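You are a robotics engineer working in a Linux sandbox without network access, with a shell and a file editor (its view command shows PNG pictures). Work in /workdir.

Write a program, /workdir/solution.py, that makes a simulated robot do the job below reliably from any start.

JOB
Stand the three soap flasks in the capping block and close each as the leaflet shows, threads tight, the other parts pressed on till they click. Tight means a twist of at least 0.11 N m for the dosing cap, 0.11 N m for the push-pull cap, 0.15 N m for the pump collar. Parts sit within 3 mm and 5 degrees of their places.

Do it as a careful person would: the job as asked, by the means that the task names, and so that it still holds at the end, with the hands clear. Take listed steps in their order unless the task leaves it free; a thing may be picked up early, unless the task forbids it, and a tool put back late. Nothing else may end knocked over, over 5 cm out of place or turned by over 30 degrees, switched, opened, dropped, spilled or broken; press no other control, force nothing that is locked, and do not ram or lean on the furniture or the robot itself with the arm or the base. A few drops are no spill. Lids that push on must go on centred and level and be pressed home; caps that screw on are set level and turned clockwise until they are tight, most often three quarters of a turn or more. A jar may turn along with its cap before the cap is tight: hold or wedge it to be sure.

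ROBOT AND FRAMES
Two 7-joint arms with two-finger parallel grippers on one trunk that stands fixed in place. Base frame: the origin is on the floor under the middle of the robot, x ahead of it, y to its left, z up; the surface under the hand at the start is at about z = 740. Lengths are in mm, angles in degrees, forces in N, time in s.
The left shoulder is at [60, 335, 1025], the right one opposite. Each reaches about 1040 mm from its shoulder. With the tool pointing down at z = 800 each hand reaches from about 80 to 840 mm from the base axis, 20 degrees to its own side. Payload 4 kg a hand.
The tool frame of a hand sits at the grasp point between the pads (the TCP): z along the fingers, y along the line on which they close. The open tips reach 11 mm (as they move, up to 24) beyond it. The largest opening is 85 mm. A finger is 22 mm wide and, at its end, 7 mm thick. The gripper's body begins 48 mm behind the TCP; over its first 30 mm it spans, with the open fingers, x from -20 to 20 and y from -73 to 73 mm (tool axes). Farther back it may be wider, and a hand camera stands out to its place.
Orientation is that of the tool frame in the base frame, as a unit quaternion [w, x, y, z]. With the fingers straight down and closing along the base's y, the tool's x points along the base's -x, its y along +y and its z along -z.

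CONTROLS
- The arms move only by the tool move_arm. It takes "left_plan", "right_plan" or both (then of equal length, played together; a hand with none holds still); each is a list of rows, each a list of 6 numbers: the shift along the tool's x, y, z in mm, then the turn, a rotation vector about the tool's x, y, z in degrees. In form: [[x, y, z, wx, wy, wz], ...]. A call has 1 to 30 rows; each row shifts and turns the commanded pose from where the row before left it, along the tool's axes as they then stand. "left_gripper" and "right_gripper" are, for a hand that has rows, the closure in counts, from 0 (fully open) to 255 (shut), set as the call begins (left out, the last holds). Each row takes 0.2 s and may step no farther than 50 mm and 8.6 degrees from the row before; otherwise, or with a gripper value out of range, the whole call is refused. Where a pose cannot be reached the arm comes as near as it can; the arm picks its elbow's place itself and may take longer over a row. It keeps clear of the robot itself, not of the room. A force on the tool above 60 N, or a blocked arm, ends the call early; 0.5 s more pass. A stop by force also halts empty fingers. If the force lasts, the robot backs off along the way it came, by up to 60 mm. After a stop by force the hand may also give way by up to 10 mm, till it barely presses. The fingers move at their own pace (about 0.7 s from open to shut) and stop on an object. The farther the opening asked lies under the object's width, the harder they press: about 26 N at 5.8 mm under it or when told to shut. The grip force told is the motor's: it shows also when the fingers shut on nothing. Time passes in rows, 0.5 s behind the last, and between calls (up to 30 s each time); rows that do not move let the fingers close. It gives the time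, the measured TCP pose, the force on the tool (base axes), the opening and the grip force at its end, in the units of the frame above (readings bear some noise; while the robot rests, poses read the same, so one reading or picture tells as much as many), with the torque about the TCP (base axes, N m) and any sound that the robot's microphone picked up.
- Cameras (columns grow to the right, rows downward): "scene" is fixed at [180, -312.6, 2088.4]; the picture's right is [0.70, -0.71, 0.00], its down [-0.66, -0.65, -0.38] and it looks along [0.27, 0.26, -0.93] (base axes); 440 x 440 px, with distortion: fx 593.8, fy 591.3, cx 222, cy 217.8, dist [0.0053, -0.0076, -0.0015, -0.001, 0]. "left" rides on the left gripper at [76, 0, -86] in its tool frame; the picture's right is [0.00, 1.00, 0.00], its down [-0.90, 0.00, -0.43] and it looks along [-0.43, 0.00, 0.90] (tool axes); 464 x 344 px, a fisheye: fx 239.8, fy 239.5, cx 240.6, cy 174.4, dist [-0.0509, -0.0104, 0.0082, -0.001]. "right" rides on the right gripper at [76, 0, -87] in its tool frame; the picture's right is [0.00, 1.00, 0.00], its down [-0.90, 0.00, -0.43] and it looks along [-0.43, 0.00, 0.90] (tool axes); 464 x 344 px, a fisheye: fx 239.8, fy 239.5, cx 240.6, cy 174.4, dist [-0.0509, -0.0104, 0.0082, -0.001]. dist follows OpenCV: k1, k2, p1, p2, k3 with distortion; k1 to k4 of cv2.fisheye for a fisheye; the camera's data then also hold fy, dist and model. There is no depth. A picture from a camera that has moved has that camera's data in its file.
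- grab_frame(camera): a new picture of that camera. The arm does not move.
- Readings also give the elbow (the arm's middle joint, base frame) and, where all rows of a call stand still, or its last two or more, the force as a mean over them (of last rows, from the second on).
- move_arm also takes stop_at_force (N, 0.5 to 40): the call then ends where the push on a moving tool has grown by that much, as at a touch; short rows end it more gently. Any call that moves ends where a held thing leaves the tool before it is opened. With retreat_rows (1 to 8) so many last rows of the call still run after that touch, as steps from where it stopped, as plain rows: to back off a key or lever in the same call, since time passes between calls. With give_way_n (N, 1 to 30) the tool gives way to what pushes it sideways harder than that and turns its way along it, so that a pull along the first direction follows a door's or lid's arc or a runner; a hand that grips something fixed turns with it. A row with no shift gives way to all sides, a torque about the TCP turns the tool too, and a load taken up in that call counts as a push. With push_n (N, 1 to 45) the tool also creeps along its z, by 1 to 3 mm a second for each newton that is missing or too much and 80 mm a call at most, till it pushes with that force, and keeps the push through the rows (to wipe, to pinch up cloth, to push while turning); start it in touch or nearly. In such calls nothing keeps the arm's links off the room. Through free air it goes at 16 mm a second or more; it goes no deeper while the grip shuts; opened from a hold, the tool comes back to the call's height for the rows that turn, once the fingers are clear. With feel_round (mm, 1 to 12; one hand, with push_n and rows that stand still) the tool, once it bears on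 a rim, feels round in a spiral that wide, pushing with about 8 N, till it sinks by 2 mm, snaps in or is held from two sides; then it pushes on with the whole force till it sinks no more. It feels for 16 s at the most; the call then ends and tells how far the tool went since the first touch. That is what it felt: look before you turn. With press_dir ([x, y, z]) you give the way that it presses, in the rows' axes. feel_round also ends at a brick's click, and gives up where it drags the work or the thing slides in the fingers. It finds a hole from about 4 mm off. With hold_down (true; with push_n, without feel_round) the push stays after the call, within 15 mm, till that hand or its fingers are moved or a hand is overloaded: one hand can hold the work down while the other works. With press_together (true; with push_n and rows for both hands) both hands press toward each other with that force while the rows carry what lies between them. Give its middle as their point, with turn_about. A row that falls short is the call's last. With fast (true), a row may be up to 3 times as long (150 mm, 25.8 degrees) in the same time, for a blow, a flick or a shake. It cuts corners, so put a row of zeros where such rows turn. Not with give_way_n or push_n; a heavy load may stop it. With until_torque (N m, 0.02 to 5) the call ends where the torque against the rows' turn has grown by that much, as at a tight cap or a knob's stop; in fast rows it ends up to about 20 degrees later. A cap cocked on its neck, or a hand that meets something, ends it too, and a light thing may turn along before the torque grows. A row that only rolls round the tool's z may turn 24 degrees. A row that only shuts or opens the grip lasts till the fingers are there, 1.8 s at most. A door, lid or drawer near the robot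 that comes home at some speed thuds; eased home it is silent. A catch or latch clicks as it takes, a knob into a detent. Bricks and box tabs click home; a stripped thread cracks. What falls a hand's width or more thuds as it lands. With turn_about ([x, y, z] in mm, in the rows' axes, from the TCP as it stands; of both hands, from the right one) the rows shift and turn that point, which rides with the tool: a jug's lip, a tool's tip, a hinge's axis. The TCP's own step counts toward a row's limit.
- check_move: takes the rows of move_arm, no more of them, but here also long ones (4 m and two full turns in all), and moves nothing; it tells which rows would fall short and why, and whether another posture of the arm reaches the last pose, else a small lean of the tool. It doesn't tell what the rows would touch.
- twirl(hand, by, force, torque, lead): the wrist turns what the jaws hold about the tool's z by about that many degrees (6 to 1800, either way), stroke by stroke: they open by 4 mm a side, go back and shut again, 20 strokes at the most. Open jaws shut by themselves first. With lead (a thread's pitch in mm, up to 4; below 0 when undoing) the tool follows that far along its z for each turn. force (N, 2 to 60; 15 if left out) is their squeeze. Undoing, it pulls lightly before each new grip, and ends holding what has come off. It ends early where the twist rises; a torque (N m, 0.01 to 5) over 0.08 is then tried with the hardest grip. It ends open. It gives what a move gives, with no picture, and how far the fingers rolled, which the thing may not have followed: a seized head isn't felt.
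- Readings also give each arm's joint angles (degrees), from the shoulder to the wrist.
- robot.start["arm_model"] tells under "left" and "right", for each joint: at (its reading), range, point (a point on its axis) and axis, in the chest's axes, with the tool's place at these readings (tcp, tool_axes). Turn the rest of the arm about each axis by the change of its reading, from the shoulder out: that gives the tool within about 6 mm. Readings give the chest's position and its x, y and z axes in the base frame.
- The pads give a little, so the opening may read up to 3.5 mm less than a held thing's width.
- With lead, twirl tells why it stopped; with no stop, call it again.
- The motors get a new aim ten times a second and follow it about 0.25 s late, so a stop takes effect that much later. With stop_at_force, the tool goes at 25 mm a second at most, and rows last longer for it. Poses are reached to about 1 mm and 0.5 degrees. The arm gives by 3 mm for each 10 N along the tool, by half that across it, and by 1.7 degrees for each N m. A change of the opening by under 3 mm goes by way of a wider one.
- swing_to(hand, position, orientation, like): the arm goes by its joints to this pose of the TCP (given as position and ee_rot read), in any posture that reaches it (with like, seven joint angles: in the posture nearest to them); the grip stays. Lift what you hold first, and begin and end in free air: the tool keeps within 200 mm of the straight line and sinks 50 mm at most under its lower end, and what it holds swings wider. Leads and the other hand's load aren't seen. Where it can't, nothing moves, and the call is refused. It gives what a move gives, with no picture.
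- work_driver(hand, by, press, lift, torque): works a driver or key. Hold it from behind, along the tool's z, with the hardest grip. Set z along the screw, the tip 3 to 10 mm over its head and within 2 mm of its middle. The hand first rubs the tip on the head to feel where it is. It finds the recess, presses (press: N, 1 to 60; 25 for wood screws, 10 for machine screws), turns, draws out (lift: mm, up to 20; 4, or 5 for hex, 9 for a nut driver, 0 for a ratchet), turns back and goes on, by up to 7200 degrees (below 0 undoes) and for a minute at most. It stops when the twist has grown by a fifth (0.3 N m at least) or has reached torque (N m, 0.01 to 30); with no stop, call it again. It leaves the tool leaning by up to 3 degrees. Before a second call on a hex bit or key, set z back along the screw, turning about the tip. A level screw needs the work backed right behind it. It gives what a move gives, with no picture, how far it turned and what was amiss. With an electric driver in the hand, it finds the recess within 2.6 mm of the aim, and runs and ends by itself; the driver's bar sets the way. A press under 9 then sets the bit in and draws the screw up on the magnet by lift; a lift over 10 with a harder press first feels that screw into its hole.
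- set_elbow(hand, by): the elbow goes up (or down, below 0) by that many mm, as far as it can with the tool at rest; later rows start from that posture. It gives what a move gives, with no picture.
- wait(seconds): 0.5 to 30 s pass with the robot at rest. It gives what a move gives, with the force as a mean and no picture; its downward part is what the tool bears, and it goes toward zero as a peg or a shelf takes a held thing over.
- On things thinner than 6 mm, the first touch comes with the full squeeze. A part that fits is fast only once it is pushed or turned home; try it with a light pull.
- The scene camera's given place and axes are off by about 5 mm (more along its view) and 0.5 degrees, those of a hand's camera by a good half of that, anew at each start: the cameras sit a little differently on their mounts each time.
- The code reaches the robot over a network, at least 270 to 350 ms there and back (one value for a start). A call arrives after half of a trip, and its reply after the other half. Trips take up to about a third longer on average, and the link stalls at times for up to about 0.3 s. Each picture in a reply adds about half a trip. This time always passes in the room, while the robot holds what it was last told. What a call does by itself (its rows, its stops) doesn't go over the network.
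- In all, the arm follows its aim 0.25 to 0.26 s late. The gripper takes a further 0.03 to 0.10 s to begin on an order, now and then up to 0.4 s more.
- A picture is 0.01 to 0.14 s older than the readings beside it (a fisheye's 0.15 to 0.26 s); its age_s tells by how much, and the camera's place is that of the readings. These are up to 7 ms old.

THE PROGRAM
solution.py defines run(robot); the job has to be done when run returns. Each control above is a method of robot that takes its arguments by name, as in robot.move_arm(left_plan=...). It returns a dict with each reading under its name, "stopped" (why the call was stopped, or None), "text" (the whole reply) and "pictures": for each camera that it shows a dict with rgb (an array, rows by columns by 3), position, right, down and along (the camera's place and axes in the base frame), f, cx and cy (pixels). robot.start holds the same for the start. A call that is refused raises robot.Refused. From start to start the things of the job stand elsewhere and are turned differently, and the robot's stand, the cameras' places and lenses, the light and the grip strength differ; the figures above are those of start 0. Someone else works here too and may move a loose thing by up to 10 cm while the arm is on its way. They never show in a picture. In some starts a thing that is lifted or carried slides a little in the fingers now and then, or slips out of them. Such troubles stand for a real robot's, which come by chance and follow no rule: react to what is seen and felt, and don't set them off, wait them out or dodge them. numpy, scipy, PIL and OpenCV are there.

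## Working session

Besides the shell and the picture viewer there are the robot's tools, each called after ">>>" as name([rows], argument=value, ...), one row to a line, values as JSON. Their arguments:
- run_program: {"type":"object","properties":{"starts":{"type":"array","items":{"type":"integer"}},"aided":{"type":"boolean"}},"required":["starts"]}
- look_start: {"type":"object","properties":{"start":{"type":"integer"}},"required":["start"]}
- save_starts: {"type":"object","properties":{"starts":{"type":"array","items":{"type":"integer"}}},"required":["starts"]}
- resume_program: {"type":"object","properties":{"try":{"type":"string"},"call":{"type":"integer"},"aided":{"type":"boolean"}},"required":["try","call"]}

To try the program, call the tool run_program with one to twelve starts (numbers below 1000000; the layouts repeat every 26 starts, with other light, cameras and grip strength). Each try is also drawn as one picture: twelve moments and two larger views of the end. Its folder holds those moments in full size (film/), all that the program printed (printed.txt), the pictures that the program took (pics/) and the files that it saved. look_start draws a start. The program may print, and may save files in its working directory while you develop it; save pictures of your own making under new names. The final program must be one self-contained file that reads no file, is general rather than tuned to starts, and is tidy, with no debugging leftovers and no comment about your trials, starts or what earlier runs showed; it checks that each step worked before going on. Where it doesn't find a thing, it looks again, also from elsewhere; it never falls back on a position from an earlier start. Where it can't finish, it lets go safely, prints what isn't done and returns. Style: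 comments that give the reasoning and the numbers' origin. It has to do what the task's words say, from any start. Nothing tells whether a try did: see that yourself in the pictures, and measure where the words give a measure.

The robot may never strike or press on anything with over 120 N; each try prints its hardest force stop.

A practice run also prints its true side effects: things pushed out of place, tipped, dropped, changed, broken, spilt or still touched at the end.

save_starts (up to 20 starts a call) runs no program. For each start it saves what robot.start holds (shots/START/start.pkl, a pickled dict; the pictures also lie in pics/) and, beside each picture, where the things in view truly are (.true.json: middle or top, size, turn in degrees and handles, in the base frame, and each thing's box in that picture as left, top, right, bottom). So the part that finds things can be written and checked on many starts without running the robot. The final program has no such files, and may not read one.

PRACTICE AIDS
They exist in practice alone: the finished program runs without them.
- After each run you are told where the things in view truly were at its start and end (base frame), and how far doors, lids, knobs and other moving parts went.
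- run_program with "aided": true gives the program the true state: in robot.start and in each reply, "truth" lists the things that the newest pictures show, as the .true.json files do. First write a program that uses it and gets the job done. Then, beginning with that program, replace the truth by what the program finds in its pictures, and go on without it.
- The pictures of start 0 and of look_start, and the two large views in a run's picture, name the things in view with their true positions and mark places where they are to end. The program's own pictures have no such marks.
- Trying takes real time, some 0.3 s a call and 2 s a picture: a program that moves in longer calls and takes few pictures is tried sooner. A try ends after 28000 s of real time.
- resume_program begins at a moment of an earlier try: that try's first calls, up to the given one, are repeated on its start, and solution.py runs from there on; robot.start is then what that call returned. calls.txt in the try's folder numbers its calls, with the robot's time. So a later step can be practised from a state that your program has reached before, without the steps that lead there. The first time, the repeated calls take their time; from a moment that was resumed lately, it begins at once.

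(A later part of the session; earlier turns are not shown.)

```bash
cd /workdir && cat src/e_arm.py src/f_plan.py
```

```text
# ---------------------------------------------------------------- the arms

class Trouble(Exception):
    """A step did not go as planned."""


def surface(low, high, spacing):
    """Points spread over the faces of a box."""
    grid = np.meshgrid(*[np.linspace(a, b, int(np.ceil((b - a) / spacing)) + 1) for a, b in zip(low, high)])
    X = np.stack(grid, -1).reshape(-1, 3)
    return X[box_distance(X, low, high) > -0.01]


# Motor, linkage, connector, camera and sensor module in the tool frame, from the task and from pictures.
PALM = np.vstack([rings(*[(z, 38) for z in range(-165, -84, 16)])] + [surface(low, high, 12) for low, high in (
    ((-20, -73, -85), (20, 73, -45)), ((-55, -20, -123), (-38, 20, -85)),
    ((38, -16, -118), (98, 16, -85)), ((35, -47, -175), (80, 47, -135)))])
UPPER_ARM, FOREARM, HAND = 420.8, 314.4, 309.7  # shoulder to elbow to wrist to TCP, from the arm model
FARTHEST = 720  # shoulder to wrist; this leaves the elbow bent by 23 degrees, clear of the stretched pose
CAMERA = np.array([76.0, 0.0, -86.0])
STILL = [0.0] * 6


@lru_cache(None)
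def finger_points(opening):
    return np.vstack([surface(low, high, 5.5) for low, high in finger_boxes(opening)])


def euler(R):
    """The angles about z, y and z that make up R."""
    return np.degrees([np.arctan2(R[1, 2], R[0, 2]), np.arccos(np.clip(R[2, 2], -1, 1)), np.arctan2(R[2, 1], -R[2, 0])])


def hand_for(held, thing):
    """Pose of the hand that puts the held thing, given in the tool frame, where `thing` is."""
    R = thing.R @ held.R.T
    return thing.p - R @ held.p, R


class Posture:
    def __init__(self, q, elbow, p, R):
        self.q, self.elbow, self.p, self.R = q, elbow, p, R
        self.wrist = p - HAND * R[:, 2]

    def spheres(self, opening, held=None):
        """Centres and radii that cover the forearm, the hand and what it holds."""
        links = np.vstack([np.linspace(self.elbow, self.wrist, 7), np.linspace(self.wrist, self.p - 170 * self.R[:, 2], 4)])
        parts = [(finger_points(round(opening)), 0), (PALM, 6)]  # the palm's boxes are rough, hence their margin
        if held is not None:
            low, high = held.shape.bounds
            parts.append((held.at(surface(low * [1, 1, 0], high, 12)), 0))
        return (np.vstack([X @ self.R.T + self.p for X, _ in parts] + [links]),
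                np.concatenate([np.full(len(X), radius) for X, radius in parts + [(links, 58)]]))


class Arm:
    """One arm: its kinematics, its readings, its moves and its camera."""

    def __init__(self, robot, name):
        self.robot, self.name, self.side = robot, name, 1 if name == 'left' else -1
        model, chest = robot.start['arm_model'][name], np.array(robot.start['chest position'])
        self.zero, self.limits = np.array(model['at']), np.array(model['range'])
        self.pivots, self.axes = chest + model['point'], unit(np.array(model['axis']))
        self.tcp, self.tool_axes = chest + model['tcp'], np.array(model['tool_axes']).T
        self.shoulder = np.r_[self.pivots[0, :2], self.pivots[1, 2]]
        self.camera = None
        self.held = None  # the thing between the fingers, in the tool frame
        self.parked = False
        self.read(robot.start)
        self.aim = self.p, self.R  # the commanded pose, from which rows count

    def chain(self, q):
        """Tool pose, and a point on each joint's axis and that axis, at the joint angles q."""
        R, shift, points, axes = EYE, np.zeros(3), [], []
        for pivot, axis, angle in zip(self.pivots, self.axes, q - self.zero):
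            points.append(R @ pivot + shift)
            axes.append(R @ axis)
            R = R @ turn(axis * angle)
            shift = points[-1] - R @ pivot
        return R @ self.tcp + shift, R @ self.tool_axes, np.array(points), np.array(axes)

    def posture_at(self, q):
        p, R, points, _ = self.chain(q)
        return Posture(q, points[3], p, R)

    def posture_for(self, p, R, wall):
        """An elbow-up posture that reaches the pose with the elbow clear of the wall at y = wall, or None."""
        line = p - HAND * R[:, 2] - self.shoulder
        span = np.linalg.norm(line)
        if not 280 < span < FARTHEST:
            return None
        line /= span
        bend = np.degrees(np.arccos((span ** 2 - UPPER_ARM ** 2 - FOREARM ** 2) / (2 * UPPER_ARM * FOREARM)))
        rise = np.arccos((span ** 2 + UPPER_ARM ** 2 - FOREARM ** 2) / (2 * span * UPPER_ARM))
        up = unit(UP - line[2] * line)
        for swivel in (10, 25, -5, 40, -20):
            out = turn(line * self.side * swivel) @ up
            upper, hinge = np.cos(rise) * line + np.sin(rise) * out, np.cross(out, line)
            elbow, frame = self.shoulder + UPPER_ARM * upper, np.array([np.cross(hinge, upper), hinge, upper]).T
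            q = np.r_[euler(frame), bend, euler((frame @ turn([0, bend, 0])).T @ R * [-1, -1, 1])]
            q *= [-self.side, 1, self.side, 1, self.side, 1, self.side]
            if abs(q[4]) > 100:  # the wrist bends the other way instead of twisting so far
                q[4:] = wrap(q[4:] * [1, -1, 1] + [180, 0, 180])
            # Shoulder and wrist stay well off their straight poses, where the joints next to them would spin.
            if (elbow[1] > wall + 90 and q[1] > 6 and abs(q[5]) > 15 and abs(q[2]) < 100
                    and np.all(q > self.limits[:, 0] + 6) and np.all(q < self.limits[:, 1] - 6)):
                return Posture(q, elbow, p, R)
        return None

    def exact(self, posture):
        """The joint angles corrected for the small offsets between the links, which posture_for leaves out."""
        q = posture.q
        for _ in range(3):
            p, R, points, axes = self.chain(q)
            J = np.vstack([np.cross(axes, p - points).T, HAND * axes.T])
            error = np.r_[posture.p - p, HAND * np.radians(turn_vector(posture.R @ R.T))]
            q = q + np.degrees(J.T @ np.linalg.solve(J @ J.T + 4 * np.eye(6), error))
        return q

    def read(self, reply):
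        self.p, self.q, self.force, self.torque = (
            np.array(reply[f'{self.name}_{key}'], float) for key in ('position', 'joint angles', 'contact_force', 'wrist_torque'))
        self.R = Rotation.from_quat(np.roll(reply[f'{self.name}_ee_rot'], -1)).as_matrix()
        self.opening = reply[f'{self.name}_gripper_width']
        self.stopped, self.heard = reply['stopped'], str(reply.get('heard', ''))

    def call(self, control, **arguments):
        try:
            self.read(getattr(self.robot, control)(**arguments))
        except self.robot.Refused as refusal:
            raise Trouble(f'the robot refused a move ({refusal})')
        self.parked = False
        if self.stopped:
            self.aim = self.p, self.R
        # The thinnest thing is gripped at 14 mm, so fingers that are nearly shut are empty.
        if self.held is not None and (self.opening < 6 or 'left the tool' in str(self.stopped)):
            name, self.held = self.held.name, None
            raise Trouble(f'the {name} slipped out of the fingers')

    def swing(self, posture):
        """Go by the joints; this ends more exactly than rows do."""
        self.aim = posture.p, posture.R
        try:
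            self.call('swing_to', hand=self.name, position=posture.p.tolist(), like=self.exact(posture).tolist(),
                      orientation=np.roll(Rotation.from_matrix(posture.R).as_quat(), 1).tolist())
        except Trouble:
            self.aim = self.p, self.R
            raise
        if self.stopped:
            raise Trouble(f'the arm was stopped ({self.stopped})')

    def follow(self, poses, **options):
        """Go through the poses, one row each. Tells whether a guard ended the move early."""
        heard = ''
        for first in range(0, len(poses), 30):
            rows = []
            for p, R in poses[first:first + 30]:
                rows.append(np.r_[(p - self.aim[0]) @ self.aim[1], turn_vector(self.aim[1].T @ R)].tolist())
                self.aim = p, R
            self.call('move_arm', **{f'{self.name}_plan': rows}, **options)
            heard = self.heard = heard + self.heard
            if self.stopped:
                return True
        return False

    def slide(self, *points, step=20.0, **options):
        """Go straight from point to point without turning."""
        poses = [self.aim]
        for p in points:
            count = int(np.linalg.norm(p - poses[-1][0]) / step) + 1
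            poses += [(x, self.aim[1]) for x in np.linspace(poses[-1][0], p, count + 1)[1:]]
        return self.follow(poses[1:], **options)

    def rise(self, height):
        self.slide(self.aim[0] + UP * height)

    def set_opening(self, opening):
        counts = np.interp(opening, [0, 18, 31.9, 58.4, 85], [255, 200, 160, 80, 0])  # measured on the gripper
        self.call('move_arm', **{f'{self.name}_plan': [STILL], f'{self.name}_gripper': int(round(counts))})

    def release(self, opening):
        self.held = None
        self.set_opening(opening)

    def load(self):
        """The held thing in the base frame."""
        return self.held.moved(self.p + self.R @ self.held.p, self.R @ self.held.R)

    def look(self):
        picture = self.robot.grab_frame(camera=self.name)['pictures'][self.name]
        self.camera = self.camera or Camera(picture)
        return View(self.camera, picture, self.p, self.R, self.opening)

# ---------------------------------------------------------------- planning

# Width between the pads, and the band of heights over the thing's base that has this width.
GRIPS = {'insert': (15.5, 11, 27), 'dosing cap': (36, 0, 38), 'push-pull cap': (30.5, 0, 17), 'nozzle': (18, 0, 17),
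         'dust cover': (28, 0, 27), 'pump': (14, 87, 102), 'collar': (32.5, 0, 17), 'pump head': (26, 12, 24),
         **{name: (34, 56, 85) for name in FLASKS}}  # a flask gripped lower would meet the palm with its neck
LEANS = (0, 12, 24, 36, 46, 56, 72, 90, 108, 130)  # between the fingers and the thing's axis
STEEPEST = np.cos(np.radians(58))  # a hand that leans farther meets the bench with its connector
LIFTS = {'pump': 100}  # its dip tube has to leave the holder
SAFE = 20  # clearance wanted on the way through the air


def spins(name):
    """The turns about its axis that leave a thing looking the same."""
    return (0, 180) if name in FLASKS else (0,) if name == 'pump head' else range(0, 360, 15)


def sides(name):
    """The sides from which it can be gripped, as (turn about its axis, width)."""
    if name in FLASKS:
        return (0, 34), (90, 52)
    if name == 'pump head':  # the spout has to pass between the fingers
        return [(angle + end, 26) for angle in (0, -25, 25, -50, 50) for end in (0, 180)]
    return [(0, GRIPS[name][0])]


def grasp(name, side, width, lean, rests):
    """The thing in the tool frame, gripped so that the pads cover as much of its band as they can.

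    rests: pairs of a pose of the thing and the height that the fingers have to stay over there.
    """
    _, low, high = GRIPS[name]
    R, reach = tool(side, lean), UP * tip_reach(width)
    out, height = (axis.ravel() for axis in np.mgrid[-26:26.1, low - 10:high + 12])
    tips = np.outer(out, yawed(side)[:, 0]) + np.outer(height, UP)
    fingers = (np.vstack([corners(*box) for box in finger_boxes(width)]) - reach) @ R.T
    allowed = np.ones(len(tips), bool)
    for thing, floor in rests:
        allowed &= thing.at(tips)[:, 2] + (fingers @ thing.R[2]).min() >= floor
    if low > 0:  # a flange lies under the band
        allowed &= height + (corners((-11, 0, -14), (11, 0, 0)) @ R[2]).min() >= low + 1.5
    if name == 'pump head':
        spout = (np.linspace([10, 0, 19.5], [32, 0, 19.5], 8) - tips[:, None]) @ R + reach
        allowed &= np.min([box_distance(spout, *box).min(1) for box in finger_boxes(width)], 0) > 4
    band = (np.outer(np.arange(low + 0.5, high), UP) - tips[:, None]) @ R
    covered = (np.abs(band[..., 0]) < 10) & (band[..., 2] < 0) & (band[..., 2] > -36)
    length = covered.sum(1)
    off_middle = np.abs(np.sum(band[..., 0] * covered, 1)) / np.maximum(length, 1)
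    score = np.where(allowed & (length >= 4), np.minimum(length, 26) - 0.3 * off_middle + 0.02 * height, 0)
    best = np.argmax(score)
    if score[best] <= 0:
        return None, 0
    return Thing(name, reach - tips[best] @ R, R.T), length[best]


def headroom(held, thing):
    """How far the hand has to rise from its grasp till the fingertips are 25 mm over the thing."""
    p, R = hand_for(held, thing)
    return thing.at(thing.shape.points)[:, 2].max() + 25 - (p[2] + 23 * R[2, 2] - 11 * abs(R[2, 0]))


class Choice:
    """A posture for gripping a thing, with the opening that there is room for and the posture above it."""

    def __init__(self, cost, thing, posture, above, opening):
        self.cost, self.thing, self.posture, self.above, self.opening = cost, thing, posture, above, opening


class Plan:
    def __init__(self, cost, arm, held, width, pick, place):
        self.cost, self.arm, self.held, self.width, self.pick, self.place = cost, arm, held, width, pick, place


class Planner:
    def __init__(self, scene, arms):
        self.scene, self.arms = scene, arms

    def posture(self, arm, p, R):
        # Each arm leaves the far side of the bench to the other, which is parked there.
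        return arm.posture_for(p, R, self.scene.wall) if arm.side * (p[1] - 50) > -250 else None

    def room(self, posture, opening, skip=(), held=None):
        return self.scene.gap(*posture.spheres(opening, held), skip)

    def strain(self, arm, posture, roll):
        """Cost of a posture: a stretched arm, a twisted or back-bent wrist, and the way that the last joint has to roll."""
        stretch = np.linalg.norm(posture.wrist - arm.shoulder) - 660
        return 0.08 * max(stretch, 0) + 0.02 * abs(posture.q[4]) + 3 * (posture.q[5] < 0) + 0.015 * abs(posture.q[6] - roll)

    def choose(self, arm, held, width, options, roll, lift):
        """The best way to have the hand on the thing in one of its poses, given as (cost, thing)."""
        reachable = []
        for cost, thing in options:
            p, R = hand_for(held, thing)
            if R[2, 2] > -STEEPEST or abs(R[2, 1]) > 0.28:  # one finger may be lower than the other by 16 degrees
                continue
            posture = self.posture(arm, p, R)
            above = posture and self.posture(arm, p + UP * max(headroom(held, thing), lift), R)
            if above and abs(above.q[6] - posture.q[6]) < 90:
                reachable.append((cost + self.strain(arm, above, roll) + 15 * abs(R[2, 1]), thing, posture, above))
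        best = None
        for cost, thing, posture, above in sorted(reachable, key=lambda option: option[0]):
            if best and cost >= best.cost:
                break
            for gap, extra in ((7, 0), (3, 4)):  # gap between each pad and the thing
                room = self.room(posture, width + 2 * gap, [thing.name])
                total = cost + extra + 2 * max(8 - room, 0)
                if room > 1 and (not best or total < best.cost):
                    best = Choice(total, thing, posture, above, width + 2 * gap)
        return best

    def transfer(self, thing, goals, lift, rock=0):
        """The best grasp that takes the thing to one of the goals, given as (cost, thing), or None.

        rock: by how much the pads may be askew to the thing, which they then tip as they close.
        """
        name, best = thing.name, None
        level = 0 if thing.tilt < 3 or len(spins(name)) < 3 else heading(thing.R[2])  # makes the closing line level
        starts = [(0, thing.moved(R=thing.R @ yawed(level + spin))) for spin in spins(name)]
        if rock:
            starts = [(0, start.nudged(np.r_[0, 0, 0, start.R[:, 0] * angle])) for _, start in starts for angle in (rock, -rock)]
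        lowest = thing.at(thing.shape.points)[:, 2].min() if thing.tilt > 3 else thing.p[2]
        for lean, sign, (side, width), higher in product(LEANS, (1, -1), sides(name), (0, 7)):
            slant = max(lean, abs(thing.tilt - lean)) if goals[0][1].tilt < 3 else abs(lean - 90)
            cost = 0.2 * slant + 2 * (sign < 0) + higher + 0.05 * abs(wrap(2 * side))
            if (best and cost >= best.cost) or (lean == 0 and sign < 0):
                continue
            # The start and the goal in which the hand points down most steeply set the depth of the grasp.
            along = tool(side, sign * lean)[:, 2]
            start, goal = (min(options, key=lambda option: option[1].R[2] @ along)[1] for options in (starts, goals))
            if max(start.R[2] @ along, goal.R[2] @ along) > -STEEPEST:
                continue
            margin = 3.5 if thing.tilt < 3 else 2
            base = goal.p[2] if goal.tilt < 3 else TABLE
            held, length = grasp(name, side, width, sign * lean, [(start, lowest + margin + higher), (goal, base + margin)])
            if held is None:
                continue
            cost += 0.5 * max(12 - length, 0)
            for arm in self.arms:
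                pick = self.choose(arm, held, width, starts, arm.q[6], LIFTS.get(name, 0))
                place = pick and self.choose(arm, held, width, goals, pick.posture.q[6], lift)
                if place:
                    total = cost + pick.cost + place.cost + 2 * arm.parked
                    if not best or total < best.cost:
                        best = Plan(total, arm, held, width, pick, place)
        return best

    def to_seat(self, thing):
        """The plan that takes the thing straight to its seat. One that lies or leans is stood up first, if it can stand."""
        seat = self.scene.seat(thing.name)
        if thing.tilt < 4 or thing.name == 'pump':
            goals = [(0, seat.moved(R=seat.R @ yawed(spin))) for spin in spins(thing.name)]
            return self.transfer(thing, goals, self.scene.entry(thing.name) + 25)
        return None

    def aside(self, thing):
        """The plan that stands the thing in a free place, or else lays it there so that it can be stood up."""
        stand, lie = self.stand_goals(thing), self.lie_goals(thing)
        if thing.name == 'pump':
            return self.transfer(thing, lie, 30) if thing.tilt > 30 else None
        if thing.tilt < 30:
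            return self.transfer(thing, stand, 30) or self.transfer(thing, stand, 30, rock=14)
        return self.transfer(thing, stand, 30) or self.transfer(thing, lie, 30)

    def hemmed_in(self):
        """Rehearse the steps; returns the first part near the block that would be hard to grip when its turn comes."""
        future = Planner(self.scene.copy(), self.arms)
        for name in ORDER:
            if name in self.scene.mounted:
                continue
            if name in PARTS and self.scene['block'].distance(self.scene[name].middle) < 120:
                plan = future.to_seat(self.scene[name])
                if not plan or plan.pick.cost + 0.2 * angle_between(plan.pick.posture.R[:, 2], -UP) > 14:
                    return name
            future.scene.things[name] = future.scene.seat(name)
            future.scene.mounted.append(name)
        return None

    def arcs(self, arm, held, width, cap):
        """Turns of the hand about the cap's axis, 8 degrees apart and clockwise, each with the number that may follow."""
        postures, stack = [], self.scene.stack(cap)
        for i in range(45):
            p, R = hand_for(held, cap.moved(R=yawed(-8 * i) @ cap.R))
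            posture = self.posture(arm, p + UP * headroom(held, cap), R) and self.posture(arm, p, R)
            postures.append(posture if posture and self.room(posture, width + 12, stack) > 4 else None)
        counts = []
        for first in range(45):
            run = list(takewhile(bool, postures[first:] + postures[:first]))
            steps = [abs(b.q[6] - a.q[6]) < 40 for a, b in zip(run, run[1:])]  # the last joint cannot pass its end
            counts.append(len(list(takewhile(bool, steps))))
        return postures, counts

    def strokes(self, cap):
        """The arm, the grasp and the first posture for the longest strokes on a cap, and their rows."""
        width, options = GRIPS[cap.name][0], []
        for lean, arm in product((0, 12, 24, 36), self.arms):
            held, _ = grasp(cap.name, 0, width, lean, [(cap, cap.p[2] + 3.5)])
            postures, counts = self.arcs(arm, held, width, cap)
            first = int(np.argmax(counts))
            rows = min(counts[first] - 3, 24)  # three rows are kept back for the last tightening
            if rows >= 3:
                first = (first + (counts[first] - 3 - rows) // 2) % 45
                options.append((100 / rows + 0.15 * lean + 2 * arm.parked, arm, held, postures[first], rows))
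        if not options:
            raise Trouble(f'there is no room to turn the {cap.name}')
        return min(options, key=lambda option: option[0])[1:]

    def free_spots(self, thing, count=3):
        """Places on the bench within easy reach of both arms, with room for the fingers all round."""
        grid = np.array([[x, y, TABLE + 8] for x in range(400, 561, 20) for y in range(-140, 221, 20)], float)
        room = np.min([other.distance(grid) for other in self.scene.others(thing.name)], 0)
        need = 45 + thing.shape.height / 2
        cost = np.maximum(need - room, 0) + 0.03 * np.linalg.norm(grid - thing.p, axis=1) + 0.04 * np.abs(grid[:, 0] - 470)
        spots = []
        for _ in range(count):
            best = np.argmin(cost)
            spots.append((0.3 * cost[best], np.r_[grid[best, :2], TABLE]))
            cost[np.linalg.norm(grid - grid[best], axis=1) < 70] = np.inf
        return spots

    def stand_goals(self, thing):
        if thing.name == 'pump':  # it stands only in its holder
            return [(0, thing.moved(self.scene['tube'].p + 3 * UP, yawed(yaw))) for yaw in range(0, 360, 20)]
        # A pump head is best stood with its spout to the robot, as it is to end.
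        return [(cost + 0.05 * abs(yaw - 180) * (thing.name == 'pump head'), thing.moved(p, yawed(yaw)))
                for cost, p in self.free_spots(thing) for yaw in range(0, 360, 20)]

    def lie_goals(self, thing):
        """Lying with its top to the robot, from where a hand that leans back can stand it up."""
        shape, rolls = thing.shape, (90, 270) if thing.name in FLASKS else (0, 180)
        poses = [(cost + 0.1 * abs(yaw - 180), p, yawed(yaw) @ turn([0, 90, 0]) @ yawed(roll))
                 for cost, p in self.free_spots(thing) for yaw in range(140, 221, 20) for roll in rolls]
        return [(cost, thing.moved(p + UP * shape.girth - R[:, 2] * shape.height / 2, R)) for cost, p, R in poses]

    def viewpoint(self, target, direction, distance):
        """An arm and a posture that see the target from about this direction, above the fingers in the picture."""
        options = []
        for arm, yaw, lean in product(self.arms, range(0, 360, 15), (-40, -25, -10, 5, 25, 45)):
            R = tool(yaw, lean)
            sight = R @ unit(np.array([-0.2, 0, 1]))
            posture = self.posture(arm, target - distance * sight - R @ CAMERA, R)
            if posture:
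                cost = 0.4 * angle_between(-sight, direction) + self.strain(arm, posture, arm.q[6]) + 6 * arm.parked
                options.append((cost, arm, posture, sight))
        for _, arm, posture, sight in sorted(options, key=lambda option: option[0]):
            line = target - np.outer(np.arange(35, distance, 8), sight)
            if self.room(posture, 85) > SAFE and all(thing.distance(line).min() > 0 for thing in self.scene.others()
                                                     if thing.distance(target) > 10):
                return arm, posture
        raise Trouble('there is no place to look from')

    def swing_room(self, arm, start, end):
        """By how much a swing between two sets of joint angles keeps the clearance that it should."""
        count = int(np.max(np.abs(end - start) * [3, 3, 2, 2, 1.5, 1.5, 0.7]) / 6) + 2  # steps of about 20 mm
        postures = [arm.posture_at(q) for q in np.linspace(start, end, count)]
        skip = [arm.held.name] if arm.held else []
        rooms = [self.room(posture, arm.opening, skip, arm.held) for posture in postures]
        if arm.held and arm.held.name in FLASKS:  # an open flask must not tip on the way
            tilts = [angle_between(posture.R @ arm.held.R[:, 2], UP) for posture in postures]
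            if max(tilts) > max(tilts[0], tilts[-1]) + 15:
                return -5
        # Close to its ends a swing cannot have more room than they have.
        steps = np.arange(count)
        return np.min(rooms - np.minimum(SAFE, np.minimum(rooms[0] + 2 * steps, rooms[-1] + 2 * steps[::-1]) - 2))

    def raised(self, arm, p, R, height):
        """The pose lifted to that height, and drawn towards the shoulder as far as the arm needs."""
        inward = unit((arm.shoulder - p) * [1, 1, 0])
        postures = (self.posture(arm, np.r_[p[:2], height] + back * inward, R) for back in (0, 25, 50, 100, 150))
        return next(filter(None, postures), None) if height > p[2] + 10 else None

    def route(self, arm, goal):
        """Postures that lead to the goal clear of everything: as low as may be, so that nothing can fall far."""
        known = {}

        def room(start, end):
            if (start, end) not in known:
                known[start, end] = self.swing_room(arm, arm.exact(start) if start else arm.q, arm.exact(end))
            return known[start, end]

        def routes():
            yield [goal]
            for height in range(860, 1150, 40):
                up, over = self.raised(arm, arm.p, arm.R, height), self.raised(arm, goal.p, goal.R, height)
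                yield from ([*vias, goal] for vias in ([up], [over], [up, over]) if all(vias))
            for height, ends in product((960, 1040, 1120), (False, True)):
                up, over = self.raised(arm, arm.p, arm.R, height), self.raised(arm, goal.p, goal.R, height)
                near = self.posture(arm, np.array([450, (arm.p[1] + goal.p[1]) / 2, height]), goal.R if ends else arm.R)
                yield [*filter(None, (up, near, over)), goal]

        best = -12, None  # a route with less than half of the wanted clearance will not do
        for route in routes():
            least = 0
            for start, end in zip([None] + route, route):
                least = min(least, room(start, end))
                if least <= best[0]:
                    break
            if least >= 0:
                return route
            best = max(best, (least, route), key=lambda option: option[0])
        if best[1] is None:
            raise Trouble('there is no clear way for the arm')
        return best[1]
```

```bash
cd /workdir && cat src/g_job.py; cat dev/tail.py dev/x1.py dev/build.sh dev/tr.sh
```

```text
# ---------------------------------------------------------------- the job

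PUSH = {'insert': 9, 'nozzle': 15, 'dust cover': 10, 'pump head': 15}  # 5 N more than they take to click
TIGHT = {'dosing cap': 0.11, 'push-pull cap': 0.11, 'collar': 0.15}  # from the task
LEAD = 4.0  # pitch of the threads
PROBES = [np.zeros(3)] + [yawed(a) @ [r, 0, 0] for r, first in ((1.6, 0), (3.0, 45)) for a in range(first, 360, 90)]
# Poses as (TCP, yaw, lean) from which the cameras see the whole bench from all sides, above the leaflet's top.
SURVEY = {'left': [((560, 250, 1050), 0, -15), ((640, 200, 1060), 90, 0), ((620, 280, 1070), 180, 0), ((630, 290, 1060), 270, 0)],
          'right': [((570, -290, 1050), 0, -12), ((660, -230, 1060), 270, 0), ((620, -130, 1070), 180, 0), ((630, -130, 1060), 90, 0)]}
PARK = {'left': (400, 480, 1070), 'right': (400, -350, 1070)}


class Job:
    def __init__(self, robot):
        self.arms = [Arm(robot, 'left'), Arm(robot, 'right')]
        self.scene = Scene()
        self.planner = Planner(self.scene, self.arms)

    # ---- moving

    def reach(self, arm, p, R):
        posture = self.planner.posture(arm, p, R)
        if posture is None:
            raise Trouble('a place is out of reach')
        return posture

    def park_posture(self, arm):
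        postures = (arm.posture_for(np.array(PARK[arm.name], float), tool(yaw), -500) for yaw in range(0, 360, 15))
        return min(filter(None, postures), key=lambda posture: abs(posture.q[6] - arm.q[6]))

    def park(self, arm):
        if not arm.parked:
            for via in self.planner.route(arm, self.park_posture(arm)):
                arm.swing(via)
            arm.parked = True

    def travel(self, arm, posture):
        self.park(self.arms[arm is self.arms[0]])
        for via in self.planner.route(arm, posture):
            arm.swing(via)

    # ---- looking

    def overview(self):
        """Pictures of the whole bench by both hands. The walls are not known yet, so the nearest one is assumed."""
        views = []
        for arm in self.arms:
            if arm.p[2] < 1040:
                arm.rise(1050 - arm.p[2])
        for arm in self.arms:
            postures = [arm.posture_for(np.array(p, float), tool(yaw, lean), -500) for p, yaw, lean in SURVEY[arm.name]]
            arm.set_opening(85)
            own = []
            for posture in sorted(filter(None, postures), key=lambda posture: -posture.q[6] * np.sign(arm.q[6])):
                arm.swing(posture)
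                own.append(arm.look())
            arm.swing(self.park_posture(arm))
            arm.parked = True
            balance(arm.camera, own)
            views += own
        return views

    def survey(self):
        self.scene.survey(self.overview())

    def close_ups(self, target, directions, distance):
        views = []
        for direction in directions:
            arm, posture = self.planner.viewpoint(target, direction, distance)
            arm.set_opening(85)
            self.travel(arm, posture)
            views.append(arm.look())
        return views

    def search(self, name):
        raise Trouble(f'the {name} is lost')

    # ---- picking and placing

    def pick(self, plan):
        """Grip the thing and lift it. Tells False if a last look finds it elsewhere, so that a new plan is needed."""
        arm, pick, name = plan.arm, plan.pick, plan.held.name
        arm.set_opening(pick.opening)
        self.travel(arm, pick.above)
        was = self.scene[name]
        now = self.scene.track(name, [arm.look()])
        if now is None:
            self.search(name)
            return False
        if np.linalg.norm(now.middle - was.middle) > 5 or np.linalg.norm(turn_vector(now.R @ was.R.T)) > 10:
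            return False
        thing = now.moved(R=now.R @ was.R.T @ pick.thing.R)
        p, R = hand_for(plan.held, thing)
        clear = headroom(plan.held, thing)
        arm.swing(self.reach(arm, p + UP * (clear - 15), R))
        if arm.slide(p, step=4, stop_at_force=5):
            arm.rise(clear)
            raise Trouble(f'the fingers met something on the way down to the {name}')
        self.grip(arm, plan.held, plan.width)
        arm.rise(max(clear, LIFTS.get(name, 0)))
        return True

    def grip(self, arm, held, width):
        off = (arm.aim[0] - arm.p) @ arm.R * [1, 0, 1]  # the pads centre it between them, but not along them
        arm.set_opening(0)
        if abs(arm.opening - width) > 3.5:  # the pads give by that much at most, says the task
            reading = arm.opening
            arm.release(max(width, reading) + 8)
            arm.rise(60)
            raise Trouble(f'the fingers closed to {reading:.0f} mm, which is not the {held.name}')
        arm.held = held.moved(held.p + off)

    def let_go(self, arm, opening):
        held, thing = arm.held, arm.load()
        self.scene.things[thing.name] = thing
        arm.release(opening)
        arm.rise(headroom(held, thing))

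    def set_down(self, arm, place):
        """Put the held thing on the bench, by touch."""
        p, R = hand_for(arm.held, place.thing)
        self.travel(arm, self.reach(arm, p + UP * (LIFTS.get(place.thing.name, 25) if place.thing.tilt < 30 else 25), R))
        arm.slide(p - UP * 12, step=2, stop_at_force=4)
        self.let_go(arm, place.opening)
        self.scene.things[place.thing.name] = place.thing

    def put_aside(self, name):
        """Take the thing to a free place, standing if that can be done. Tells False if it cannot be gripped."""
        plan = self.planner.aside(self.scene[name])
        if plan and self.pick(plan):
            self.set_down(plan.arm, plan.place)
        return bool(plan)

    def make_room(self, name):
        """Change something so that the thing, or its seat, can be got at."""
        thing, seat = self.scene[name], self.scene.seat(name)
        # A thing that stands free already gains nothing by being moved, so then its seat is what is hemmed in.
        free = thing.tilt < 4 and any(np.linalg.norm(p - thing.p) < 15 for _, p in self.planner.free_spots(thing))
        if not free and self.put_aside(name):
            return
        spot = (seat if free else thing).middle
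        for other in sorted(self.scene.loose(), key=lambda other: other.distance(spot)):
            if other.name != name and other.distance(spot) < (120 if other.name in FLASKS else 50) and self.put_aside(other.name):
                return
        self.drag(name)

    def drag(self, name):
        raise Trouble(f'there is no room to grip the {name}')

    def fetch(self, name):
        """Get the thing into a hand, in a grasp that suits its seat; it is set down and gripped anew as needed."""
        for _ in range(8):
            plan = self.planner.to_seat(self.scene[name])
            if not plan:
                self.make_room(name)
            elif self.pick(plan):
                return plan
        raise Trouble(f'the {name} could not be gripped as it has to be')

    def clear_block(self):
        """Parts that the flasks would hem in, once they stand in the block, are moved away while there is room."""
        for _ in range(10):
            name = self.planner.hemmed_in()
            if name is None:
                return
            self.make_room(name)

    def set_on(self, plan):
        """Lower the held thing on to its seat by touch, trying a little to each side where it meets a rim."""
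        arm, name = plan.arm, plan.held.name
        seat, entry = plan.place.thing, self.scene.entry(name)
        miss, rest = (entry, 0) if name in FLASKS else np.subtract(SEATS[name][1:3], SEATS[name][3])
        p, R = hand_for(arm.held, seat)
        self.travel(arm, self.reach(arm, p + UP * (entry + 25), R))
        self.check_load(arm)
        for probe in PROBES:
            arm.swing(self.reach(arm, p + probe + UP * (entry + 4), R))
            if name in PUSH:
                arm.slide(p + probe - UP * 16, step=1.2, stop_at_force=PUSH[name])
                if 'snap' in arm.heard:
                    return
            else:
                arm.slide(p + probe + UP * (rest - 8), step=2, stop_at_force=4)
                if arm.load().p[2] - seat.p[2] < (miss + rest) / 2:
                    return
            arm.slide(np.r_[arm.aim[0][:2], p[2] + entry + 4])
        raise Trouble(f'the {name} would not go on')

    def check_load(self, arm):
        arm.look()

    # ---- screwing

    def twist(self, arm, angle, step, still=0, **options):
        """Turn the held thing clockwise about its axis, following a thread down; returns the angle turned."""
        axis, (p, R), before = arm.load().p, arm.aim, arm.R
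        angles = np.linspace(0, angle, int(np.ceil(abs(angle) / step)) + 1)[1:]
        poses = [(axis + yawed(-a) @ (p - axis) - UP * LEAD * a / 360, yawed(-a) @ R) for a in angles]
        arm.follow(poses + poses[-1:] * still, **options)
        return angle / 2 + float(wrap(heading(before[:, 1]) - heading(arm.R[:, 1]) - angle / 2))

    def resistance(self, arm):
        """The torque that the held thing puts up against a clockwise turn about its axis."""
        return arm.torque[2] + np.cross(arm.p - arm.load().p, arm.force)[2] / 1000

    def tighten(self, arm, name):
        """Turn on in small steps with the torque read at rest. Tells whether it rose well over the limit."""
        torques = [0, 0]
        for _ in range(10):
            self.twist(arm, 2, 1, still=2)
            torques.append(self.resistance(arm))
            if torques[-1] > 2 * TIGHT[name] or min(torques[-3:]) > 1.25 * TIGHT[name]:
                return True
        return False

    def screw(self, arm, name):
        """Screw the cap down, which the arm holds on its thread, stroke by stroke."""
        width, turned, strokes = GRIPS[name][0], 0.0, None
        rest = self.scene.seat(name).p[2] + SEATS[name][2] - SEATS[name][3]
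        cap = arm.load()
        rows = min(self.planner.arcs(arm, arm.held, width, cap)[1][0] - 3, 24)
        while turned < 1000:
            if rows > 0:
                turned += self.twist(arm, 8 * rows, 8, until_torque=0.15)
                if arm.stopped and self.tighten(arm, name):
                    # The flask has turned along to the walls of its pocket; this brings it back to the middle.
                    self.twist(arm, -5.5, 2, still=1)
                    return arm
            cap = Thing(name, np.r_[arm.load().p[:2], max(rest - LEAD * turned / 360, self.scene.seat(name).p[2])])
            self.scene.things[name] = cap
            last = arm
            last.release(width + 12)
            arm, held, first, rows = strokes = strokes or self.planner.strokes(cap)
            p_first = cap.p - first.R @ held.p
            if arm is last and abs(arm.R[2, 2] - first.R[2, 2]) < 0.01:
                back = (heading(first.R[:, 1]) - heading(arm.R[:, 1]) + 20) % 360 - 20
                (p, R), angles = arm.aim, np.linspace(0, back, int(abs(back) / 8) + 2)[1:]
                arm.follow([(cap.p + yawed(a) @ (p - cap.p), yawed(a) @ R) for a in angles])
                arm.swing(self.reach(arm, p_first, first.R))
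            else:
                last.rise(headroom(held, cap))
                arm.set_opening(width + 12)
                self.travel(arm, self.reach(arm, p_first + UP * headroom(held, cap), first.R))
                arm.slide(p_first, step=4, stop_at_force=5)
            self.grip(arm, held, width)
        raise Trouble(f'the {name} does not get tight')

    # ---- the steps

    def mount(self, name):
        if name in FLASKS:
            self.clear_block()
        plan = self.fetch(name)
        arm = plan.arm
        self.set_on(plan)
        if name in TIGHT:
            arm = self.screw(arm, name)
        self.let_go(arm, plan.place.opening)
        thing = self.scene[name]
        self.scene.things[name] = thing.moved(np.r_[thing.p[:2], self.scene.seat(name).p[2]])
        self.scene.mounted.append(name)
        arm.look()

    def recover(self, name):
        for arm in self.arms:
            if arm.held:
                self.put_down(arm)

    def put_down(self, arm):
        """Set what the hand holds on a free place, as it is gripped."""
        load, planner = arm.load(), self.planner
        for goals in (planner.stand_goals(load), planner.lie_goals(load)):
            place = planner.choose(arm, arm.held, arm.opening, goals, arm.q[6], 30)
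            if place:
                return self.set_down(arm, place)
        raise Trouble(f'there is no place to set the {load.name} down')

    def do(self):
        self.survey()
        for name in ORDER:
            for attempt in range(6):
                try:
                    self.mount(name)
                    break
                except Trouble as trouble:
                    print(f'{name}: {trouble}; trying again')
                    self.recover(name)
            else:
                raise Trouble(f'the {name} could not be put in place')
        for arm in self.arms:
            self.park(arm)


def run(robot):
    job = Job(robot)
    try:
        job.do()
    except Trouble as trouble:
        print('Not finished:', trouble)


# ======== DEV ONLY
import pickle, sys, time, traceback
np.set_printoptions(precision=1, suppress=True, linewidth=200)
LONG = {'laundry soap flask': 'blue flask', 'dish soap flask': 'green flask', 'hand soap flask': 'pink flask', 'pump body': 'pump',
        'pouring insert': 'insert', 'push-pull nozzle': 'nozzle', 'pump collar': 'collar', 'closure board': 'board', 'closure leaflet': 'leaflet'}
D = dict(looks=[], lines=[], t=0, n=0, truth={}, job=None, step='')
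def note(*a): D['lines'].append(f"{D['n']} t{D['t']:.0f} " + ' '.join(str(x) for x in a))
def true_thing(n, t):
    c = np.array(t['centre'], float); R = yawed(t['yaw'])
    if n == 'pump head': R = yawed(t['yaw'] - 90); c = c - R @ [9.5, 0, 0]
    if n == 'board': return Thing(n, [c[0], c[1], 740], yawed(t['yaw'] + 90))
    if n == 'leaflet': R = yawed(t['yaw'] + 90); return Thing(n, np.r_[c[:2], 740] - R @ [96, 0, 0], R)
    return Thing(n, np.r_[c[:2], c[2] - SHAPES[n].height / 2 if t['tilt'] > 1 else t['foot_top_z'][0]], R)
class Spy:
    def __init__(s, robot): s.r = robot; s.Refused = robot.Refused; s.start = robot.start
    def __getattr__(s, k):
        def f(**a):
            D['n'] += 1
            try: r = getattr(s.r, k)(**a)
            except s.Refused as e: note('REFUSED', k, e); raise
            if k == 'grab_frame':
                D['pic'] = r['pictures'][a['camera']]; D['seen'] = {LONG.get(t['name'], t['name']): t for t in r.get('truth') or []}; D['truth'].update(D['seen'])
                return r
            D['t'] = r['t']; h = a.get('hand') or ('left' if 'left_plan' in a else 'right')
            fr = sys._getframe(); who = []
            while fr:
                if fr.f_code.co_name not in ('f', 'call', 'follow', 'swing', 'slide') and not fr.f_code.co_name.startswith('_'): who.append(fr.f_code.co_name)
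                fr = fr.f_back
            arm = D['job'].arms[h == 'right']
            note(' .', k[:2], h[0], '<'.join(who[:2]), len(a.get(h + '_plan', [])), r[h + '_position'], 'e', np.array(r[h + '_position']) - arm.aim[0], 'F', r[h + '_contact_force'], 'Tz', r[h + '_wrist_torque'][2],
                 'w', r[h + '_gripper_width'], r[h + '_gripper_force'], r.get('heard', ''), str(r['stopped'] or '')[:110], '' if 'like' not in a or np.abs(np.array(a['like']) - r[h + '_joint angles']).max() < 10 else ('POSTURE', np.array(a['like']), r[h + '_joint angles']))
            return r
        return f
_look0 = Arm.look
def _look(arm):
    v = _look0(arm); tag = sys._getframe(1).f_code.co_name; S = D['job'].scene; pic = dict(D['pic'])
    pic['rgb'] = cv2.imencode('.png', pic['rgb'])[1]
    D['looks'].append(dict(tag=tag, step=D['step'], n=D['n'], arm=arm.name, pic=pic, p=arm.p, R=arm.R, opening=arm.opening, truth=D['seen'], mount=arm.camera.mount, cast=arm.camera.cast,
                           held=arm.held and (arm.held.name, arm.held.p, arm.held.R), scene={k: (t.p, t.R, t.match) for k, t in S.things.items()}, mounted=list(S.mounted), pockets=S.pockets))
    n = arm.held.name if arm.held else D['step']
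    if n in D['seen'] and n in S.things and tag != 'overview':
        t = D['seen'][n]; b = arm.load() if arm.held else S[n]; e = true_thing(n, t).p - b.p if t['tilt'] < 30 else np.array(t['centre']) - b.middle
        note('LOOK', tag, n, 'true-belief', e, 'tool', e @ arm.R, 'tilt', t['tilt'], 'yaw', t['yaw'], 'foot', t['foot_top_z'][0])
    return v
Arm.look = _look
def _wrap(cls, name, before=None, after=None):
    f = getattr(cls, name)
    def _g(s, *a, **k):
        if before: before(s, *a)
        r = f(s, *a, **k)
        if after: after(s, r, *a)
        return r
    setattr(cls, name, _g)
def _step(job, name): D['step'] = name; note('== MOUNT', name)
_wrap(Job, 'mount', _step)
def _plan(job, plan):
    D['step'] = plan.held.name
    note('PICK', plan.held.name, plan.arm.name, 'lean %.0f/%.0f cost %.0f open %.0f' % (angle_between(plan.pick.posture.R[:, 2], -UP), angle_between(plan.place.posture.R[:, 2], -UP), plan.cost, plan.pick.opening), 'from', plan.pick.thing.p, 'tilt %.0f' % plan.pick.thing.tilt, 'to', plan.place.thing.p, 'held', plan.held.p)
_wrap(Job, 'pick', _plan)
def _tracked(S, r, name, *a):
    t = D['seen'].get(name) if 'seen' in D else None
    note('TRACK', name, r and ('match %.2f' % r.match), (r and t and t['tilt'] < 30) and ('err', r.p - true_thing(name, t).p))
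_wrap(Scene, 'track', None, _tracked)
_wrap(Job, 'resistance', None, lambda job, r, *a: note('TORQUE %.2f' % r))
_wrap(Job, 'twist', None, lambda job, r, *a: abs(r) > 6 and note('TWIST %.0f' % r))
_print = print
def print(*a): note('PRINT', *a); _print(f"[{D['n']} t{D['t']:.0f}]", *[str(x)[:110] for x in a])
_init0 = Job.__init__
def _init(job, robot): D['job'] = job; _init0(job, robot)
Job.__init__ = _init
_run0 = run
def run(robot):
    t0 = time.process_time()
    try: _run0(Spy(robot))
    except Exception: print(traceback.format_exc()[-100:]); note(traceback.format_exc())
    finally:
        note('END cpu %.0f' % (time.process_time() - t0))
        open('trace.txt', 'w').write('\n'.join(D['lines']) + '\n'); pickle.dump(D['looks'], open('looks.pkl', 'wb'))
# experiment: truth backs up the survey and the search; extra turn after tight
def _fix(job, r):
    S = job.scene
    for n, t in D['truth'].items():
        g = true_thing(n, t); e = S[n].p - g.p
        if t['tilt'] < 3 and (np.abs(e).max() > (12 if n == 'leaflet' else 3) or S[n].tilt > 3): note('FIX', n, e, round(S[n].tilt)); S.things[n] = g
    note('BLOCK', S['block'].p, heading(S['block'].R[:, 0]))
_wrap(Job, 'survey', None, _fix)
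def _search(job, name):
    was = job.scene[name]; D['seen'].pop(name, 0)
    job.close_ups(was.middle, [yawed(a) @ unit(np.array([-1., 0, 1.4])) for a in (-70, 0, 70)], 260)
    t = D['truth'][name]; print('search', name, np.array(t['centre']) - was.middle, 'tilt', t['tilt'])
    if t['tilt'] > 5: raise SystemExit
    job.scene.things[name] = true_thing(name, t)
    if np.linalg.norm(job.scene[name].p - was.p) < 3: D['blind'] = name
Job.search = _search
_track1 = Scene.track
def _track(S, name, views):
    was = S[name]; r = _track1(S, name, views); t = D['seen'].get(name)
    if t and t['tilt'] > 5: S.things[name] = was; return None
    if t and np.linalg.norm(true_thing(name, t).p - was.p) < 8 and (r is None or np.linalg.norm(true_thing(name, t).p - r.p) > 2.5):
        note('FIXTRACK', name); r = S.things[name] = true_thing(name, t).moved(R=was.R)
    return r
Scene.track = _track
def _more(job, ok, arm, name):
    if ok:
        for i in range(4): job.twist(arm, 3, 1.5, still=2); job.resistance(arm)
_wrap(Job, 'tighten', None, _more)
_do0 = Job.do
def _do(job):
    try: _do0(job)
    except SystemExit: return
    c = job.scene['block'].at([0, 0, 130])
    job.close_ups(c, [yawed(a) @ unit(np.array([-1., 0, .6])) for a in (-35, 35)], 220)
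Job.do = _do
#!/bin/bash
# build.sh [dev files...]
cd /workdir; cat src/?_*.py > solution.py
for f in "$@"; do cat dev/$f.py >> solution.py; done
python -c "compile(open('solution.py').read(),'s','exec')" && wc -l solution.py
#!/bin/bash
# tr.sh run start from to
awk -v a=$3 -v b=$4 '$1+0>=a && $1+0<=b' /workdir/runs/$1_start$2/trace.txt | sed 's/stopped in row \([0-9]*\) ([a-z]* hand): /STOP\1 /; s/the force on the tool changed.*/force/; s/  */ /g; s/, / /g; s/true-belief/tb/' | cut -c1-${5:-170}
```

```bash
cd /workdir && grep -il crack runs/021_*/trace.txt; for s in 0 2 16 7; do echo "== $s"; grep -E "TORQUE|TWIST|MOUNT" runs/021_start$s/trace.txt | awk '{ if ($3=="==") printf "\n%s %s: ", $5,$6; else printf "%s%s ", ($3=="TWIST"?"T":""), $4}' | grep -E "cap|collar"; echo; done; cat runs/021_start0/printed.txt | head -20; ls runs/021_start0
```

```text
== 0
dosing cap: T192 T192 T152 0.11 0.15 0.14 0.21 0.20 0.44 0.54 0.53 
push-pull cap: T80 T192 T192 T71 0.06 0.16 0.15 0.19 0.21 0.19 0.20 0.15 
collar : T64 T192 T192 T117 -0.01 0.26 0.39 0.42 0.33 0.34 0.30 

== 2
dosing cap: 
dosing cap: T192 T192 T151 0.03 0.20 0.19 0.22 0.48 0.32 0.31 0.32 
push-pull cap: T192 T192 T151 -0.02 0.17 0.22 0.21 0.35 0.34 0.26 
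collar : T8 T192 T192 T159 0.03 -0.00 0.29 0.30 0.28 0.27 0.27 0.24 0.18 

== 16
dosing cap: T112 T192 T192 T40 0.01 0.19 0.23 0.17 0.35 0.28 0.22 
push-pull cap: T192 T192 T152 0.03 0.24 0.19 0.20 0.22 0.20 
collar : T96 T192 T192 T73 0.03 -0.01 0.13 0.35 0.26 0.34 0.28 0.24 

== 7
dosing cap: T32 T192 T192 T119 0.04 0.16 0.17 0.18 0.54 0.53 0.45 0.46 
push-pull cap: T56 T136 T136 T136 T71 -0.01 0.17 0.16 0.20 0.18 0.33 0.42 0.46 
collar : T72 T192 T192 T97 0.03 -0.00 0.32 0.27 0.23 0.28 0.22 

calls.txt
film
film.png
looks.pkl
pics
printed.txt
solution.py
trace.txt
```

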